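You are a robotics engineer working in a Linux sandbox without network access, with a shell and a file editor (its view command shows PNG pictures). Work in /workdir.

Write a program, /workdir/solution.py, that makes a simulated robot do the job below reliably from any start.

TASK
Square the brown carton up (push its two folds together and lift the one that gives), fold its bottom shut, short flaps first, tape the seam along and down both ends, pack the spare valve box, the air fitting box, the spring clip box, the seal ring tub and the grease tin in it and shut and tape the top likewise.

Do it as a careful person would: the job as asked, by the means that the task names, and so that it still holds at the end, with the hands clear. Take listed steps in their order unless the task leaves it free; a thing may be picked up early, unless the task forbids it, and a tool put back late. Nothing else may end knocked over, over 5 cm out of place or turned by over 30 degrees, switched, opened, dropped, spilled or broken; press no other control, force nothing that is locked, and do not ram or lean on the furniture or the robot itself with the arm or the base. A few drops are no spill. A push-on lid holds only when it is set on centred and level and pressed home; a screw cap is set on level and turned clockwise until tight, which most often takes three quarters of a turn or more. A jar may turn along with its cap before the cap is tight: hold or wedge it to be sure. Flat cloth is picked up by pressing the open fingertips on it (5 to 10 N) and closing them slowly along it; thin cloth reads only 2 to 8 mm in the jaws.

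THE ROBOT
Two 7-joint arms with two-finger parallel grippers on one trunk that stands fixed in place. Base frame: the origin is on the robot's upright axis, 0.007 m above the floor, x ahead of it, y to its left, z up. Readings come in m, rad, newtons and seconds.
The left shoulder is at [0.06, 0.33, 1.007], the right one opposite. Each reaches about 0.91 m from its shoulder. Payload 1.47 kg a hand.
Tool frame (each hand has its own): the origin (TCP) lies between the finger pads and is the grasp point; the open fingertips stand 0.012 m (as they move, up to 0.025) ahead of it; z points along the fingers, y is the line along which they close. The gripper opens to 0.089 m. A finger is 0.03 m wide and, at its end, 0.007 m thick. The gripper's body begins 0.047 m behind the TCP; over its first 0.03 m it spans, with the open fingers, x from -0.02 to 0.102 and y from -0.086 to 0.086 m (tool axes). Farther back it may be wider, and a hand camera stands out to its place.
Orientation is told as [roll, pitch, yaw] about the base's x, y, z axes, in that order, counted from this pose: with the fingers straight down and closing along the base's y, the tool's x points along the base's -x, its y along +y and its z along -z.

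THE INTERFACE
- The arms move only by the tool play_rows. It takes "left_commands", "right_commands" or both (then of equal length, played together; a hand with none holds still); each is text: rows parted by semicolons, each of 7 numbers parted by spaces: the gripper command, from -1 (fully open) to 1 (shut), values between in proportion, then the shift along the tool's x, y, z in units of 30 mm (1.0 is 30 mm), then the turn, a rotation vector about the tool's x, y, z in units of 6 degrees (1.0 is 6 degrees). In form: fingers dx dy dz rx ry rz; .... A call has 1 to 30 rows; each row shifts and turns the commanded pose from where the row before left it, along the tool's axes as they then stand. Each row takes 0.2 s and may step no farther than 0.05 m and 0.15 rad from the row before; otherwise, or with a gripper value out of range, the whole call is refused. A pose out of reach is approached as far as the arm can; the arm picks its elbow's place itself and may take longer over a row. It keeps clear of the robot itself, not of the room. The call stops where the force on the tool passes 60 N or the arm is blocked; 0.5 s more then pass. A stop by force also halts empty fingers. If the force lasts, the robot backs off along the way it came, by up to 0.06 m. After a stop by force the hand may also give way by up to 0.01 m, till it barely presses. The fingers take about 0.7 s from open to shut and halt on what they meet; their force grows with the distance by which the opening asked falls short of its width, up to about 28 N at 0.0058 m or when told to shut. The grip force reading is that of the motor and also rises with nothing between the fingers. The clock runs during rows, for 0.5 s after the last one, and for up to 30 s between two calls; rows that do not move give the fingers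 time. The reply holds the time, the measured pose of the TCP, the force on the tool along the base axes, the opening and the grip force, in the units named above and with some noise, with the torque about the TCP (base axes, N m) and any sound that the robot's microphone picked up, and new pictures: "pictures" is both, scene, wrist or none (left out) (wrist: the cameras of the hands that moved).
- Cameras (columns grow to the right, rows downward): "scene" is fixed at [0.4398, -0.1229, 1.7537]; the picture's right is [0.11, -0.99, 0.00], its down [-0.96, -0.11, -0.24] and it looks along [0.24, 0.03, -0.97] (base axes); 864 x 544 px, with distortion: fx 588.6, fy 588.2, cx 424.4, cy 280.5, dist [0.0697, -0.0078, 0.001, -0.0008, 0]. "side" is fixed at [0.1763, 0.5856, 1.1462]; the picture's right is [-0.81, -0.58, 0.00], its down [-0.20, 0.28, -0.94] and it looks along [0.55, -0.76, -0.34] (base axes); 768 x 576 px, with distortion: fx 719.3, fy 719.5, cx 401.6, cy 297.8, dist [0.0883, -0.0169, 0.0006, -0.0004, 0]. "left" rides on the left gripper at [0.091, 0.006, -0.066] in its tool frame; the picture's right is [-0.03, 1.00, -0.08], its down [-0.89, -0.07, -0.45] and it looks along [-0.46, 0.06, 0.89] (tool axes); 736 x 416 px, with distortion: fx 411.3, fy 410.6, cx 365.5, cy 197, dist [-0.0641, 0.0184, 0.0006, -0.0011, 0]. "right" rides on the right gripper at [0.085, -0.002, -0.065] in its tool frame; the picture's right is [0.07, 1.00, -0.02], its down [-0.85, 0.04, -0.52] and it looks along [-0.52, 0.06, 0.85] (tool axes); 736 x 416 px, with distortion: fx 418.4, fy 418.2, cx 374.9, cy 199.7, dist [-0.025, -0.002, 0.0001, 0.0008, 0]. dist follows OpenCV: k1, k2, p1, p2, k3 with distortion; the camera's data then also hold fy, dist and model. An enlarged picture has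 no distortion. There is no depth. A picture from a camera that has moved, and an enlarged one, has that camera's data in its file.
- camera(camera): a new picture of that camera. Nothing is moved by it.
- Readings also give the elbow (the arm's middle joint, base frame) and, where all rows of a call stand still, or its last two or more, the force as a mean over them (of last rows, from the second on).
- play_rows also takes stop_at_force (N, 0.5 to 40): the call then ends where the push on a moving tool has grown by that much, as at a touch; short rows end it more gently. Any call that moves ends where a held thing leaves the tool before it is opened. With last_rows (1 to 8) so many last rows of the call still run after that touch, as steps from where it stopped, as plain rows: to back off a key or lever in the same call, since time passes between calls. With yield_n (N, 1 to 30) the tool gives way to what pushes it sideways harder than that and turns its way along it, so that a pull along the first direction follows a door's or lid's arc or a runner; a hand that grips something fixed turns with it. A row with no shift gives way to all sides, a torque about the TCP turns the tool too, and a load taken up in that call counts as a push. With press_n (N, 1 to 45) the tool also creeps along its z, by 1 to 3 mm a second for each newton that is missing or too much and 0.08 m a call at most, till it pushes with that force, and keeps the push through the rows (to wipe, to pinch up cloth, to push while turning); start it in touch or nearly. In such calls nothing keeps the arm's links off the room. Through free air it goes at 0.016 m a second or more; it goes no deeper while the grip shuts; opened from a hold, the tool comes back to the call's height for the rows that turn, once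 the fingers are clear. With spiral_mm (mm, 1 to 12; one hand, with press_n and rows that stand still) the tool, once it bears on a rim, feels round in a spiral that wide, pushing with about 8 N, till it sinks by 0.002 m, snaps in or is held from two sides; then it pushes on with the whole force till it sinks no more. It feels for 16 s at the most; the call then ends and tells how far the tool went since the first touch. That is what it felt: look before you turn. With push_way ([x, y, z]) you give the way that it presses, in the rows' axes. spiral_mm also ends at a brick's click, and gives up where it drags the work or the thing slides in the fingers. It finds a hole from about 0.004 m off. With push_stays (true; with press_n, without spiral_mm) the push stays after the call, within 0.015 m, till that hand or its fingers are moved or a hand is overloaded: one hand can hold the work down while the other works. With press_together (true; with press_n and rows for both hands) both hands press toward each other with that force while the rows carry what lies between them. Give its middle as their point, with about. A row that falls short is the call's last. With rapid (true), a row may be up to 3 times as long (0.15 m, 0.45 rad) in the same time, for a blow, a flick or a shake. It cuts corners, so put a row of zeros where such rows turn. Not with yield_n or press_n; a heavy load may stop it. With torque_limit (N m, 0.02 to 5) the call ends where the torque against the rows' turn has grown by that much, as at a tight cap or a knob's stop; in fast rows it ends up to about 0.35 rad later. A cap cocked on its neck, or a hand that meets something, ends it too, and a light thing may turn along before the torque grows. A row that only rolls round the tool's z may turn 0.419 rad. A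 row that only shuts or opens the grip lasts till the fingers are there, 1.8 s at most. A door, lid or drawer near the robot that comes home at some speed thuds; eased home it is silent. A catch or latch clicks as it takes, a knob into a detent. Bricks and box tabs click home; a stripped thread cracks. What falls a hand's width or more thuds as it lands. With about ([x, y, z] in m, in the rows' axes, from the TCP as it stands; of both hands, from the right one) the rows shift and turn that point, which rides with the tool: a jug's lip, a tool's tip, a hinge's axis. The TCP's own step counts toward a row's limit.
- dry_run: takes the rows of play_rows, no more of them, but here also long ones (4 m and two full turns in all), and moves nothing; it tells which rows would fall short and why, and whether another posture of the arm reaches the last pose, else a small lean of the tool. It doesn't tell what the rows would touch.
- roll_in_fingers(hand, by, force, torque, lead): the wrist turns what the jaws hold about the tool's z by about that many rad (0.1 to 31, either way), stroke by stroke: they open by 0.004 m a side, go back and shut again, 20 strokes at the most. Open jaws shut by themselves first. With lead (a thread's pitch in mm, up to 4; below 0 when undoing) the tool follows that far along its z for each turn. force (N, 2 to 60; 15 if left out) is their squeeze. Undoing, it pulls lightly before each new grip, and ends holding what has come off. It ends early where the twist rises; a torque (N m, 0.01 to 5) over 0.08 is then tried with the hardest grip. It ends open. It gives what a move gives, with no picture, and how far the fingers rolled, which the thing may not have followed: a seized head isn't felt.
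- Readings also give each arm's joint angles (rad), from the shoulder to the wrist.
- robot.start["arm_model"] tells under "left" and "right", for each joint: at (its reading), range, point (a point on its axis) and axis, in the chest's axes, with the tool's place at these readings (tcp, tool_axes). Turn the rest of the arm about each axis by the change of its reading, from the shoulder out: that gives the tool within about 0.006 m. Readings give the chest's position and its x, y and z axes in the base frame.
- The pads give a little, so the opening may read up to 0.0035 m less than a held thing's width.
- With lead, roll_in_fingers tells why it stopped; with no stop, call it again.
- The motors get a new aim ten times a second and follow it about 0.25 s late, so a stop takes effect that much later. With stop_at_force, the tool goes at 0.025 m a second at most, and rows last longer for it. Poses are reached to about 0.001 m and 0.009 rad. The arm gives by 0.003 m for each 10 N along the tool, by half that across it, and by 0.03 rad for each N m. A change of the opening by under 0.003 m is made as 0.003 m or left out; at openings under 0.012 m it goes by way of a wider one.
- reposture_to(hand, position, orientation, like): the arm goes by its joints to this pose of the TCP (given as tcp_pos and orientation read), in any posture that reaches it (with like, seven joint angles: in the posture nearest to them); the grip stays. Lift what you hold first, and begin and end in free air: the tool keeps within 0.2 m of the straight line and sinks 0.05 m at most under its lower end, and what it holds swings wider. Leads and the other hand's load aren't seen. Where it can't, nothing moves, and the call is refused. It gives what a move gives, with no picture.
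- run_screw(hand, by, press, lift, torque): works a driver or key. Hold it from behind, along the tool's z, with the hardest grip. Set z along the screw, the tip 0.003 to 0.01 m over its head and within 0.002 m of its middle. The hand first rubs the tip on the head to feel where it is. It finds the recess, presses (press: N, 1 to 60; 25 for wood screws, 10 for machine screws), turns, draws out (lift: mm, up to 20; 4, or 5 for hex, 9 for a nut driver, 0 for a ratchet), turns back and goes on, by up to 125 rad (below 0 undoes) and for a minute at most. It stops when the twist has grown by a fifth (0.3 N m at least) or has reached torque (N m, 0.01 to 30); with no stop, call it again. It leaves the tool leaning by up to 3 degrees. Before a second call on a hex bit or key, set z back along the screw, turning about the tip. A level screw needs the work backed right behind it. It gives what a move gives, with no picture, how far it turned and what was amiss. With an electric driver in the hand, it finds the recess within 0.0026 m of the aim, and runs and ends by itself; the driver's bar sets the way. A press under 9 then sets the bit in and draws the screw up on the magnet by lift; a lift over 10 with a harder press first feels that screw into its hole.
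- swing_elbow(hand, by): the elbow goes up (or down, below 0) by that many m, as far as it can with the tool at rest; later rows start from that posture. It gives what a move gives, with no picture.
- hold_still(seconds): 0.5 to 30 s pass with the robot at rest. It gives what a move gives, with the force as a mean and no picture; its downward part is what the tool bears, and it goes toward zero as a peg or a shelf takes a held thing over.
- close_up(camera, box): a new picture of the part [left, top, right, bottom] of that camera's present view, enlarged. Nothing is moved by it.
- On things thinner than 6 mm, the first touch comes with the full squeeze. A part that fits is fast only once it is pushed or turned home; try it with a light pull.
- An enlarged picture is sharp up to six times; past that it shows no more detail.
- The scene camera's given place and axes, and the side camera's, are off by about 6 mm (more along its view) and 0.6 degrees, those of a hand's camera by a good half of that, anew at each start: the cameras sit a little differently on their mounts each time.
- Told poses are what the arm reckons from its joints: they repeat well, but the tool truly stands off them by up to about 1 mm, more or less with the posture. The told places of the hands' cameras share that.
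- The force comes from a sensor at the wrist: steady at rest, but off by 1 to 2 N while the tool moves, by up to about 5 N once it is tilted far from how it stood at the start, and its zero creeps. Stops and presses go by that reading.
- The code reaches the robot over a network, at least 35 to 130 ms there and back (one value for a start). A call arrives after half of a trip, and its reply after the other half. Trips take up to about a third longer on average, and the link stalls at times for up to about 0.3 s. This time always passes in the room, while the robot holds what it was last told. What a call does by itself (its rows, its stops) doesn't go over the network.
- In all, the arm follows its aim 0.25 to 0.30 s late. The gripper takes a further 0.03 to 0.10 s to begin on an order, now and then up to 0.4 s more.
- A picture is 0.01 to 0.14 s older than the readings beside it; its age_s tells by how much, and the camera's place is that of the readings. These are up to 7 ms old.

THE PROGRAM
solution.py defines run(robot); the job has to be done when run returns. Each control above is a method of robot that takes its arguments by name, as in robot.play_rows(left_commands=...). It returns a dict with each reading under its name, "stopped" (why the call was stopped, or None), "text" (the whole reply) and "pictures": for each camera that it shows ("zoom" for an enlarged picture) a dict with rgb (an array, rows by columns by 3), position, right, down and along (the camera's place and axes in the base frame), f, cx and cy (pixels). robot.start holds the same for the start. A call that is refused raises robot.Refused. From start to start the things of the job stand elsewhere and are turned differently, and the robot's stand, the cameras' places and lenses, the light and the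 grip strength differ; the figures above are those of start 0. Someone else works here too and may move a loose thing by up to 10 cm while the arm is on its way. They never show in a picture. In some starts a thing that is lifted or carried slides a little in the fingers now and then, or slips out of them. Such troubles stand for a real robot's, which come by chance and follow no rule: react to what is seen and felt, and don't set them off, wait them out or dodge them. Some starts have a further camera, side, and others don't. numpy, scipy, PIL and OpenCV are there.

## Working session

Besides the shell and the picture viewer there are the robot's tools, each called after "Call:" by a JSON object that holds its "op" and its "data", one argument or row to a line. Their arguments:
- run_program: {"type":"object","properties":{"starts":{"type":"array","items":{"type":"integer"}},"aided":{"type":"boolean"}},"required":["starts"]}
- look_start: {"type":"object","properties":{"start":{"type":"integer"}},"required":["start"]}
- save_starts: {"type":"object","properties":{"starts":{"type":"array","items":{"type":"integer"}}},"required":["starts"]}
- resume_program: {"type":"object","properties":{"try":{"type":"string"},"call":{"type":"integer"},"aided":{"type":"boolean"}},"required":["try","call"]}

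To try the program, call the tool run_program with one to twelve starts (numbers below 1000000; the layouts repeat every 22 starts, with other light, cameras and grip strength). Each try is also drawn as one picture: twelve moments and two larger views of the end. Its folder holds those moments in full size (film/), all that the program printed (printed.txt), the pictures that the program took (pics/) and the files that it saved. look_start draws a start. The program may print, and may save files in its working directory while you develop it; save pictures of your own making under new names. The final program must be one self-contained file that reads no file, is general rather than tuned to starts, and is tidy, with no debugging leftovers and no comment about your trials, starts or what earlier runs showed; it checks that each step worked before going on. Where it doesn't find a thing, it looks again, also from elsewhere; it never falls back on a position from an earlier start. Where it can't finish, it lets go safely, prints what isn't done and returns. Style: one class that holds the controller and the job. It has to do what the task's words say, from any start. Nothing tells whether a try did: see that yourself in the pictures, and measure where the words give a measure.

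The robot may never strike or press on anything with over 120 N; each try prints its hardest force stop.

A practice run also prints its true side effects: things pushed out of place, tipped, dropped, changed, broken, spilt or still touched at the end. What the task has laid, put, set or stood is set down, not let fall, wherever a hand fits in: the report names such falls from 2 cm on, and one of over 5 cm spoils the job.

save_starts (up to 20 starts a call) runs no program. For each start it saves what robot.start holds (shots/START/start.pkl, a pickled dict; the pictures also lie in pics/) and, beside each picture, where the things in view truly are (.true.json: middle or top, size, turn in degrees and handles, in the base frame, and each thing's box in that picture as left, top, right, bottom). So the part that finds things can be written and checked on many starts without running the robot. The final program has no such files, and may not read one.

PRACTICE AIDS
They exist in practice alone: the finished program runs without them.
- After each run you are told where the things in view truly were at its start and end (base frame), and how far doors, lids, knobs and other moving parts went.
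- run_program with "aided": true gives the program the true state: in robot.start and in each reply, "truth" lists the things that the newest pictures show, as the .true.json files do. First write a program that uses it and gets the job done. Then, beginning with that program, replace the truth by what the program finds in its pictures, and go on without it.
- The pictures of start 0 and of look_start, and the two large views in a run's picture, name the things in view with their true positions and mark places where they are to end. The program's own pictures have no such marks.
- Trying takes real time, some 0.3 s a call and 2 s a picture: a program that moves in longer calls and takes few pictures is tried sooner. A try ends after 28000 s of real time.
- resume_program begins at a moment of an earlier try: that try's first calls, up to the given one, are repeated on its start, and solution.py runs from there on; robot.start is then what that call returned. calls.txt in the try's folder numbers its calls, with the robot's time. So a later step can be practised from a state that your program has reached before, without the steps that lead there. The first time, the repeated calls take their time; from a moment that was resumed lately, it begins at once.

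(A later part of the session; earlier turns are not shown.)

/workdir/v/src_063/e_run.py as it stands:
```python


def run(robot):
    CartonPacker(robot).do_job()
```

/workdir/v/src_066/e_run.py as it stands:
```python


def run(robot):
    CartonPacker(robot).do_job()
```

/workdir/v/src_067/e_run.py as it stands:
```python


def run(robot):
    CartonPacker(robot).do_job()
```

Call:
{"op": "run_program", "data": {
  "starts": [206,196,201,195],
  "aided": true
}}

```text
start 206: the program ran to its end; ended at 448 s after 239 calls; force stops 0; side effects: none; picture: runs/072_start206/film.png
truly, at the start (base frame, m): brown carton middle [0.677, -0.167, 0.768], turned -82.0 degrees; spare valve box middle [0.66, 0.074, 0.787], turned -39.0 degrees; brown carton inside top [0.633, -0.174, 0.855], turned -82.0 degrees; air fitting box middle [0.767, 0.262, 0.785], turned 75.0 degrees; spring clip box middle [0.629, 0.217, 0.783], turned 43.0 degrees; seal ring tub middle [0.82, 0.101, 0.786], turned 9.0 degrees; grease tin middle [0.565, -0.004, 0.783], turned -80.0 degrees; brown carton left bottom flap middle [0.583, -0.146, 0.775], turned to 0.0 degrees (shut 90.0, open 0.0); brown carton front bottom flap middle [0.585, -0.181, 0.768], turned to 0.0 degrees (shut 90.0, open 0.0); brown carton back bottom flap middle [0.609, -0.349, 0.778], turned to 0.0 degrees (shut 90.0, open 0.0)
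truly, at the end (base frame, m): brown carton middle [0.585, -0.163, 0.903], turned -31.0 degrees; spare valve box middle [0.715, 0.156, 0.787], turned -15.0 degrees; brown carton inside top [0.63, -0.089, 0.948], turned -31.0 degrees; air fitting box middle [0.729, 0.261, 0.785], turned 84.0 degrees; spring clip box middle [0.629, 0.217, 0.783], turned 43.0 degrees; seal ring tub middle [0.82, 0.101, 0.786], turned 9.0 degrees; grease tin middle [0.67, 0.32, 0.783], turned -17.0 degrees; brown carton back bottom flap middle [0.658, -0.044, 0.98], turned to 52.2 degrees (shut 90.0, open 0.0); brown carton left bottom flap middle [0.563, -0.048, 0.952], turned to 87.6 degrees (shut 90.0, open 0.0)
truly, parts that move: brown carton left bottom flap turns from 90 (shut) to 0 (open) degrees: 0 at the start, 0 to 100.3 on the way, 87.6 at the end; brown carton front bottom flap turns from 90 (shut) to 0 (open) degrees: 0 at the start, 0 to 90.3 on the way, 52.3 at the end; brown carton back bottom flap turns from 90 (shut) to 0 (open) degrees: 0 at the start, 0 to 90.3 on the way, 52.2 at the end; brown carton right bottom flap turns from 90 (shut) to 0 (open) degrees: -0 at the start, -0.1 to 98.6 on the way, 87.6 at the end; brown carton right wall turns from 90 (shut) to 0 (open) degrees: 2 at the start, 2 to 134.9 on the way, 89.7 at the end; brown carton back wall turns from 90 (shut) to 0 (open) degrees: 178 at the start, 45.1 to 178 on the way, 90.3 at the end; brown carton right top flap turns from 90 (shut) to 0 (open) degrees: -0 at the start, -0 to -0 on the way, -0 at the end; brown carton back top flap turns from 90 (shut) to 0 (open) degrees: 0 at the start, 0 to 1.9 on the way, 1.1 at the end

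start 196: the program ran to its end; ended at 415 s after 223 calls; force stops 0; side effects: none; picture: runs/072_start196/film.png
truly, at the start (base frame, m): brown carton middle [0.661, -0.097, 0.752], turned -77.0 degrees; spare valve box middle [0.495, 0.186, 0.768], turned 83.0 degrees; brown carton inside top [0.618, -0.107, 0.839], turned -77.0 degrees; air fitting box middle [0.606, 0.253, 0.766], turned 95.0 degrees; spring clip box middle [0.829, 0.031, 0.764], turned -156.0 degrees; seal ring tub middle [0.801, 0.139, 0.771], turned 74.0 degrees; grease tin middle [0.59, 0.105, 0.767], turned 146.0 degrees; brown carton left bottom flap middle [0.565, -0.083, 0.759], turned to 0.0 degrees (shut 90.0, open 0.0); brown carton front bottom flap middle [0.57, -0.118, 0.752], turned to -0.0 degrees (shut 90.0, open 0.0); brown carton back bottom flap middle [0.609, -0.283, 0.762], turned to 0.0 degrees (shut 90.0, open 0.0); brown carton left wall middle [0.653, -0.062, 0.759], turned to 2.0 degrees (shut 90.0, open 0.0); brown carton right bottom flap middle [0.621, -0.317, 0.755], turned to -0.0 degrees (shut 90.0, open 0.0); brown carton back wall middle [0.7, -0.262, 0.762], turned to 178.0 degrees (shut 90.0, open 0.0); brown carton right wall middle [0.708, -0.296, 0.755], turned to 2.0 degrees (shut 90.0, open 0.0); brown carton left top flap middle [0.74, -0.042, 0.759], turned to 0.0 degrees (shut 90.0, open 0.0); brown carton front top flap middle [0.752, -0.075, 0.752], turned to -0.0 degrees (shut 90.0, open 0.0)
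truly, at the end (base frame, m): brown carton middle [0.583, -0.173, 0.887], turned -30.0 degrees; spare valve box middle [0.495, 0.186, 0.768], turned 83.0 degrees; brown carton inside top [0.626, -0.097, 0.931], turned -30.0 degrees; air fitting box middle [0.606, 0.253, 0.766], turned 95.0 degrees; spring clip box middle [0.709, 0.147, 0.764], turned -106.0 degrees; seal ring tub middle [0.791, 0.274, 0.771], turned 84.0 degrees; grease tin middle [0.672, 0.317, 0.767], turned 168.0 degrees; brown carton back bottom flap middle [0.653, -0.051, 0.964], turned to 52.2 degrees (shut 90.0, open 0.0); brown carton left bottom flap middle [0.558, -0.058, 0.935], turned to 87.5 degrees (shut 90.0, open 0.0)
truly, parts that move: brown carton left bottom flap turns from 90 (shut) to 0 (open) degrees: 0 at the start, 0 to 101 on the way, 87.5 at the end; brown carton front bottom flap turns from 90 (shut) to 0 (open) degrees: -0 at the start, -0.8 to 90.3 on the way, 52.2 at the end; brown carton back bottom flap turns from 90 (shut) to 0 (open) degrees: 0 at the start, 0 to 90.3 on the way, 52.2 at the end; brown carton left wall turns from 90 (shut) to 0 (open) degrees: 2 at the start, 2 to 134.7 on the way, 89.9 at the end; brown carton right bottom flap turns from 90 (shut) to 0 (open) degrees: -0 at the start, -0 to 96.6 on the way, 87.5 at the end; brown carton back wall turns from 90 (shut) to 0 (open) degrees: 178 at the start, 45.3 to 178 on the way, 90.1 at the end; brown carton right wall turns from 90 (shut) to 0 (open) degrees: 2 at the start, 2 to 134.7 on the way, 89.9 at the end; brown carton left top flap turns from 90 (shut) to 0 (open) degrees: 0 at the start, 0 to 0 on the way, 0 at the end

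start 201: the program ran to its end; ended at 508 s after 278 calls; force stops 0; side effects: none; picture: runs/072_start201/film.png
truly, at the start (base frame, m): brown carton middle [0.604, -0.178, 0.767], turned -80.0 degrees; spare valve box middle [0.744, 0.094, 0.784], turned 97.0 degrees; brown carton inside top [0.56, -0.186, 0.854], turned -80.0 degrees; air fitting box middle [0.654, 0.263, 0.782], turned 143.0 degrees; spring clip box middle [0.85, 0.013, 0.78], turned -87.0 degrees; seal ring tub middle [0.711, -0.014, 0.786], turned -29.0 degrees; grease tin middle [0.6, 0.112, 0.781], turned 72.0 degrees; brown carton front bottom flap middle [0.511, -0.195, 0.767], turned to 0.0 degrees (shut 90.0, open 0.0); brown carton left bottom flap middle [0.509, -0.16, 0.774], turned to 0.0 degrees (shut 90.0, open 0.0); brown carton back bottom flap middle [0.542, -0.362, 0.777], turned to 0.0 degrees (shut 90.0, open 0.0); brown carton right bottom flap middle [0.552, -0.396, 0.77], turned to -0.0 degrees (shut 90.0, open 0.0); brown carton left wall middle [0.597, -0.144, 0.774], turned to 2.0 degrees (shut 90.0, open 0.0); brown carton back wall middle [0.634, -0.346, 0.777], turned to 178.0 degrees (shut 90.0, open 0.0); brown carton left top flap middle [0.686, -0.128, 0.774], turned to 0.0 degrees (shut 90.0, open 0.0); brown carton front top flap middle [0.696, -0.162, 0.767], turned to 0.0 degrees (shut 90.0, open 0.0); brown carton back top flap middle [0.726, -0.329, 0.777], turned to 0.0 degrees (shut 90.0, open 0.0)
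truly, at the end (base frame, m): brown carton middle [0.624, -0.134, 0.902], turned -25.0 degrees; spare valve box middle [0.658, 0.171, 0.784], turned 165.0 degrees; brown carton inside top [0.661, -0.056, 0.947], turned -25.0 degrees; air fitting box middle [0.654, 0.263, 0.782], turned 143.0 degrees; spring clip box middle [0.791, 0.366, 0.78], turned 2.0 degrees; seal ring tub middle [0.776, 0.276, 0.786], turned -6.0 degrees; grease tin middle [0.672, 0.365, 0.781], turned 98.0 degrees; brown carton back bottom flap middle [0.684, -0.008, 0.979], turned to 52.1 degrees (shut 90.0, open 0.0); brown carton left bottom flap middle [0.59, -0.022, 0.951], turned to 87.5 degrees (shut 90.0, open 0.0); brown carton left wall middle [0.551, -0.003, 0.902], turned to 89.9 degrees (shut 90.0, open 0.0)
truly, parts that move: brown carton front bottom flap turns from 90 (shut) to 0 (open) degrees: 0 at the start, -0.1 to 90.3 on the way, 52.1 at the end; brown carton left bottom flap turns from 90 (shut) to 0 (open) degrees: 0 at the start, 0 to 100.2 on the way, 87.5 at the end; brown carton back bottom flap turns from 90 (shut) to 0 (open) degrees: 0 at the start, 0 to 90.3 on the way, 52.1 at the end; brown carton right bottom flap turns from 90 (shut) to 0 (open) degrees: -0 at the start, -0 to 96.8 on the way, 87.5 at the end; brown carton left wall turns from 90 (shut) to 0 (open) degrees: 2 at the start, 2 to 135 on the way, 89.9 at the end; brown carton back wall turns from 90 (shut) to 0 (open) degrees: 178 at the start, 45 to 178 on the way, 90.1 at the end; brown carton left top flap turns from 90 (shut) to 0 (open) degrees: 0 at the start, 0 to 0 on the way, 0 at the end; brown carton front top flap turns from 90 (shut) to 0 (open) degrees: 0 at the start, 0 to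 1 on the way, 1 at the end

start 195: the program ran to its end; ended at 448 s after 248 calls; force stops 0; side effects: none; picture: runs/072_start195/film.png
truly, at the start (base frame, m): brown carton middle [0.682, -0.193, 0.764], turned -80.0 degrees; spare valve box middle [0.714, 0.118, 0.78], turned 176.0 degrees; brown carton inside top [0.639, -0.201, 0.851], turned -80.0 degrees; air fitting box middle [0.825, 0.074, 0.778], turned -5.0 degrees; spring clip box middle [0.603, 0.19, 0.776], turned 164.0 degrees; seal ring tub middle [0.546, 0.092, 0.783], turned -87.0 degrees; grease tin middle [0.714, 0.199, 0.777], turned 174.0 degrees; brown carton left bottom flap middle [0.588, -0.175, 0.771], turned to 0.0 degrees (shut 90.0, open 0.0); brown carton front bottom flap middle [0.59, -0.21, 0.764], turned to 0.0 degrees (shut 90.0, open 0.0); brown carton back bottom flap middle [0.621, -0.377, 0.774], turned to 0.0 degrees (shut 90.0, open 0.0); brown carton left wall middle [0.676, -0.158, 0.771], turned to 2.0 degrees (shut 90.0, open 0.0); brown carton right bottom flap middle [0.631, -0.411, 0.767], turned to -0.0 degrees (shut 90.0, open 0.0)
truly, at the end (base frame, m): brown carton middle [0.595, -0.125, 0.899], turned -30.0 degrees; spare valve box middle [0.73, 0.396, 0.78], turned -174.0 degrees; brown carton inside top [0.639, -0.05, 0.943], turned -30.0 degrees; air fitting box middle [0.836, 0.245, 0.778], turned -6.0 degrees; spring clip box middle [0.603, 0.19, 0.776], turned 164.0 degrees; seal ring tub middle [0.792, 0.32, 0.783], turned -61.0 degrees; grease tin middle [0.714, 0.199, 0.777], turned 174.0 degrees; brown carton back bottom flap middle [0.666, -0.005, 0.976], turned to 52.2 degrees (shut 90.0, open 0.0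); brown carton left bottom flap middle [0.571, -0.01, 0.947], turned to 87.6 degrees (shut 90.0, open 0.0); brown carton left wall middle [0.534, 0.011, 0.899], turned to 89.8 degrees (shut 90.0, open 0.0)
truly, parts that move: brown carton left bottom flap turns from 90 (shut) to 0 (open) degrees: 0 at the start, -0.1 to 98.3 on the way, 87.6 at the end; brown carton front bottom flap turns from 90 (shut) to 0 (open) degrees: 0 at the start, -0.3 to 90.3 on the way, 52.2 at the end; brown carton back bottom flap turns from 90 (shut) to 0 (open) degrees: 0 at the start, 0 to 90.3 on the way, 52.2 at the end; brown carton left wall turns from 90 (shut) to 0 (open) degrees: 2 at the start, 2 to 103.7 on the way, 89.8 at the end; brown carton right bottom flap turns from 90 (shut) to 0 (open) degrees: -0 at the start, -0.1 to 97.9 on the way, 87.6 at the end; brown carton right wall turns from 90 (shut) to 0 (open) degrees: 2 at the start, 2 to 134.6 on the way, 89.8 at the end; brown carton back wall turns from 90 (shut) to 0 (open) degrees: 178 at the start, 45.4 to 178 on the way, 90.2 at the end; brown carton right top flap turns from 90 (shut) to 0 (open) degrees: -0 at the start, -0 to 0.1 on the way, 0.1 at the end
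```

```bash
cd /workdir && for d in runs/072*; do echo == $d; grep -B1 -A14 '^STEP 3' $d/log.txt | sed 's/np.float64//' | cut -c1-160; done
```

```text
== runs/072_start195
  184 carton -0.7 moved [-2.5 -0.3] 0.0 share 0.88 err [0.8 -0.1] 0.0
STEP 3 fold_shut call 184 t 334
  193 F [3.4 -0.6 4.0] [-3.1 0.5 2.1] wall [89.5 89.8 89.8 89.3] [47.9, 36.7, 0.4, 1.0] ('[-1 1]', (-0.0))
  198 F [-2.2 0.1 3.1] [0.9 0.4 3.8] wall [89.3 89.3 89.3 89.3 89.3] [98.3, 97.2, 0.4, 1.0] ('[-0 -0]', (-0.0))
! 200 forced _fl2:1995<fold_shut:1447
  214 F [-1.6 -0.1 1.1] [0.1 -0.3 0.0] wall [87.6 87.6 87.6 88.7] [60.9, 53.7, 0.4, 0.4] ('[14 1]', (-1.0))
  219 F [-2.1 -0.3 3.3] [-0.2 0.2 2.9] wall [88.9 88.9 88.9 88.9 88.9] [98.1, 97.9, -0.3, 0.4] None
! 231 forced 2 _cs2:2002<fold_shut:1449
  245 held [-3.1 3.1 17.9]
== runs/072_start196
  159 carton -3.6 moved [2.5 -6.2] -0.3 share 0.88 err [4.7 -1.9] -0.3
STEP 3 fold_shut call 159 t 297
  168 F [6.5 -0.5 6.7] [-4.6 0.5 0.4] wall [86.9 89.6 89.5 89.8] [44.1, 38.1, 0.1, 0.1] ('[-3 3]', (0.3))
  173 F [2.5 -0.4 6.0] [-1.7 1.3 3.7] wall [89.8 89.8 89.8 89.8 89.8] [97.6, 96.6, 0.1, 0.1] ('[-3 1]', (0.3))
! 175 forced _fl2:1995<fold_shut:1447
  189 F [1.3 -0.2 2.2] [-0.0 0.7 0.0] wall [89.7 89.7 89.7 89.7] [55.5, 53.9, 0.1, 0.1] ('[-3 1]', (0.3))
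  194 F [1.7 0.2 6.1] [-1.0 0.3 2.7] wall [89.4 89.4 89.4 89.4 89.4] [101.0, 96.6, 0.1, 0.1] ('[-2 1]', (0.3))
! 206 forced 2 _cs2:2002<fold_shut:1449
  220 held [-6.8 5.0 20.2]
== runs/072_start201
  214 carton -6.6 moved [5.5 -4.1] 0.4 share 0.91 err [6.4 -5.6] 0.4
STEP 3 fold_shut call 214 t 391
  223 F [4.9 -0.2 4.6] [-4.4 -0.3 -0.4] wall [85.0 91.1 91.7 91.3] [41.4, 41.6, 0.0, 0.1] ('[-7 0]', (1.6))
  228 F [1.2 -0.1 3.7] [-0.8 0.4 3.7] wall [91.1 91.0 90.9 90.7 90.7] [98.9, 96.7, 0.0, 0.1] ('[-6 -2]', (1.6))
! 230 forced _fl2:1995<fold_shut:1447
  244 F [-0.2 -0.6 0.2] [0.5 -0.1 0.4] wall [90.5 90.5 90.5 90.5] [56.3, 53.9, 0.0, 0.1] ('[-8 -2]', (2.6))
  249 F [0.3 -0.2 4.2] [-0.5 0.2 3.1] wall [90.4 90.5 90.6 90.6 90.4] [100.2, 96.8, 0.0, 0.1] ('[-10 -3]', (2.6))
! 261 forced 2 _cs2:2002<fold_shut:1449
  275 held [-3.1 2.5 19.5]
== runs/072_start206
  175 carton -4.6 moved [-0.6 -7.1] -1.7 share 0.87 err [5.5 -2.7] -0.7
STEP 3 fold_shut call 175 t 330
  184 F [9.9 -2.1 3.7] [-3.1 0.3 1.6] wall [85.3 88.9 89.0 88.8] [45.9, 38.2, 0.1, 0.2] ('[-2 2]', (0.7))
  189 F [2.8 -1.0 3.0] [-0.2 0.2 4.2] wall [88.7 88.7 88.7 88.7 88.7] [99.0, 97.6, 0.1, 0.2] ('[-2 2]', (0.7))
! 191 forced _fl2:1995<fold_shut:1447
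  205 F [4.0 -1.3 0.7] [0.6 -0.1 0.2] wall [88.7 88.7 88.7 88.7] [56.4, 54.7, 0.1, 0.2] ('[-2 2]', (0.7))
  210 F [3.3 -0.9 3.4] [-0.7 -0.3 3.2] wall [88.7 88.7 88.7 88.7 88.7] [100.3, 98.6, 0.1, 0.2] ('[-2 2]', (1.7))
! 222 forced 2 _cs2:2002<fold_shut:1449
  236 held [-5.6 5.3 18.9]
```

```bash
cd /workdir && cp -r src v/src_072 && python3 dev/build.py dev && wc -l solution.py && cat dev/sum.sh && cat dev/build.py
```

```text
1980 solution.py
#!/bin/bash
# sum.sh run : one line per start
cd /workdir; date +%d-%H:%M; for d in $(ls -d runs/$1* | sort -V); do echo "== ${d#*start} $(grep STEP $d/log.txt | tail -1 | cut -d' ' -f2) $(grep ^END $d/log.txt)"; grep "^Stopped\|^The \|^!" $d/log.txt | sed 's/Not done.*//' | cut -c1-170; done
"""build.py final | build.py dev [last] [extra.py]"""
import sys,glob
src=''.join(open(f).read() for f in sorted(glob.glob('/workdir/src/[a-d]_*.py')))
a=sys.argv[1:]; extra=''
if a[-1].endswith('.py'): extra=open(a.pop()).read()
if a[0]=='final': out=''.join(l for l in src.splitlines(True) if 'self.dbg' not in l)+open('/workdir/src/e_run.py').read()
else: out=src+open('/workdir/dev/shim.py').read()+'LAST=%d\n'%(int(a[1]) if len(a)>1 else 99)
out+=extra
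open('/workdir/solution.py','w').write(out); compile(out,'s','exec')
```

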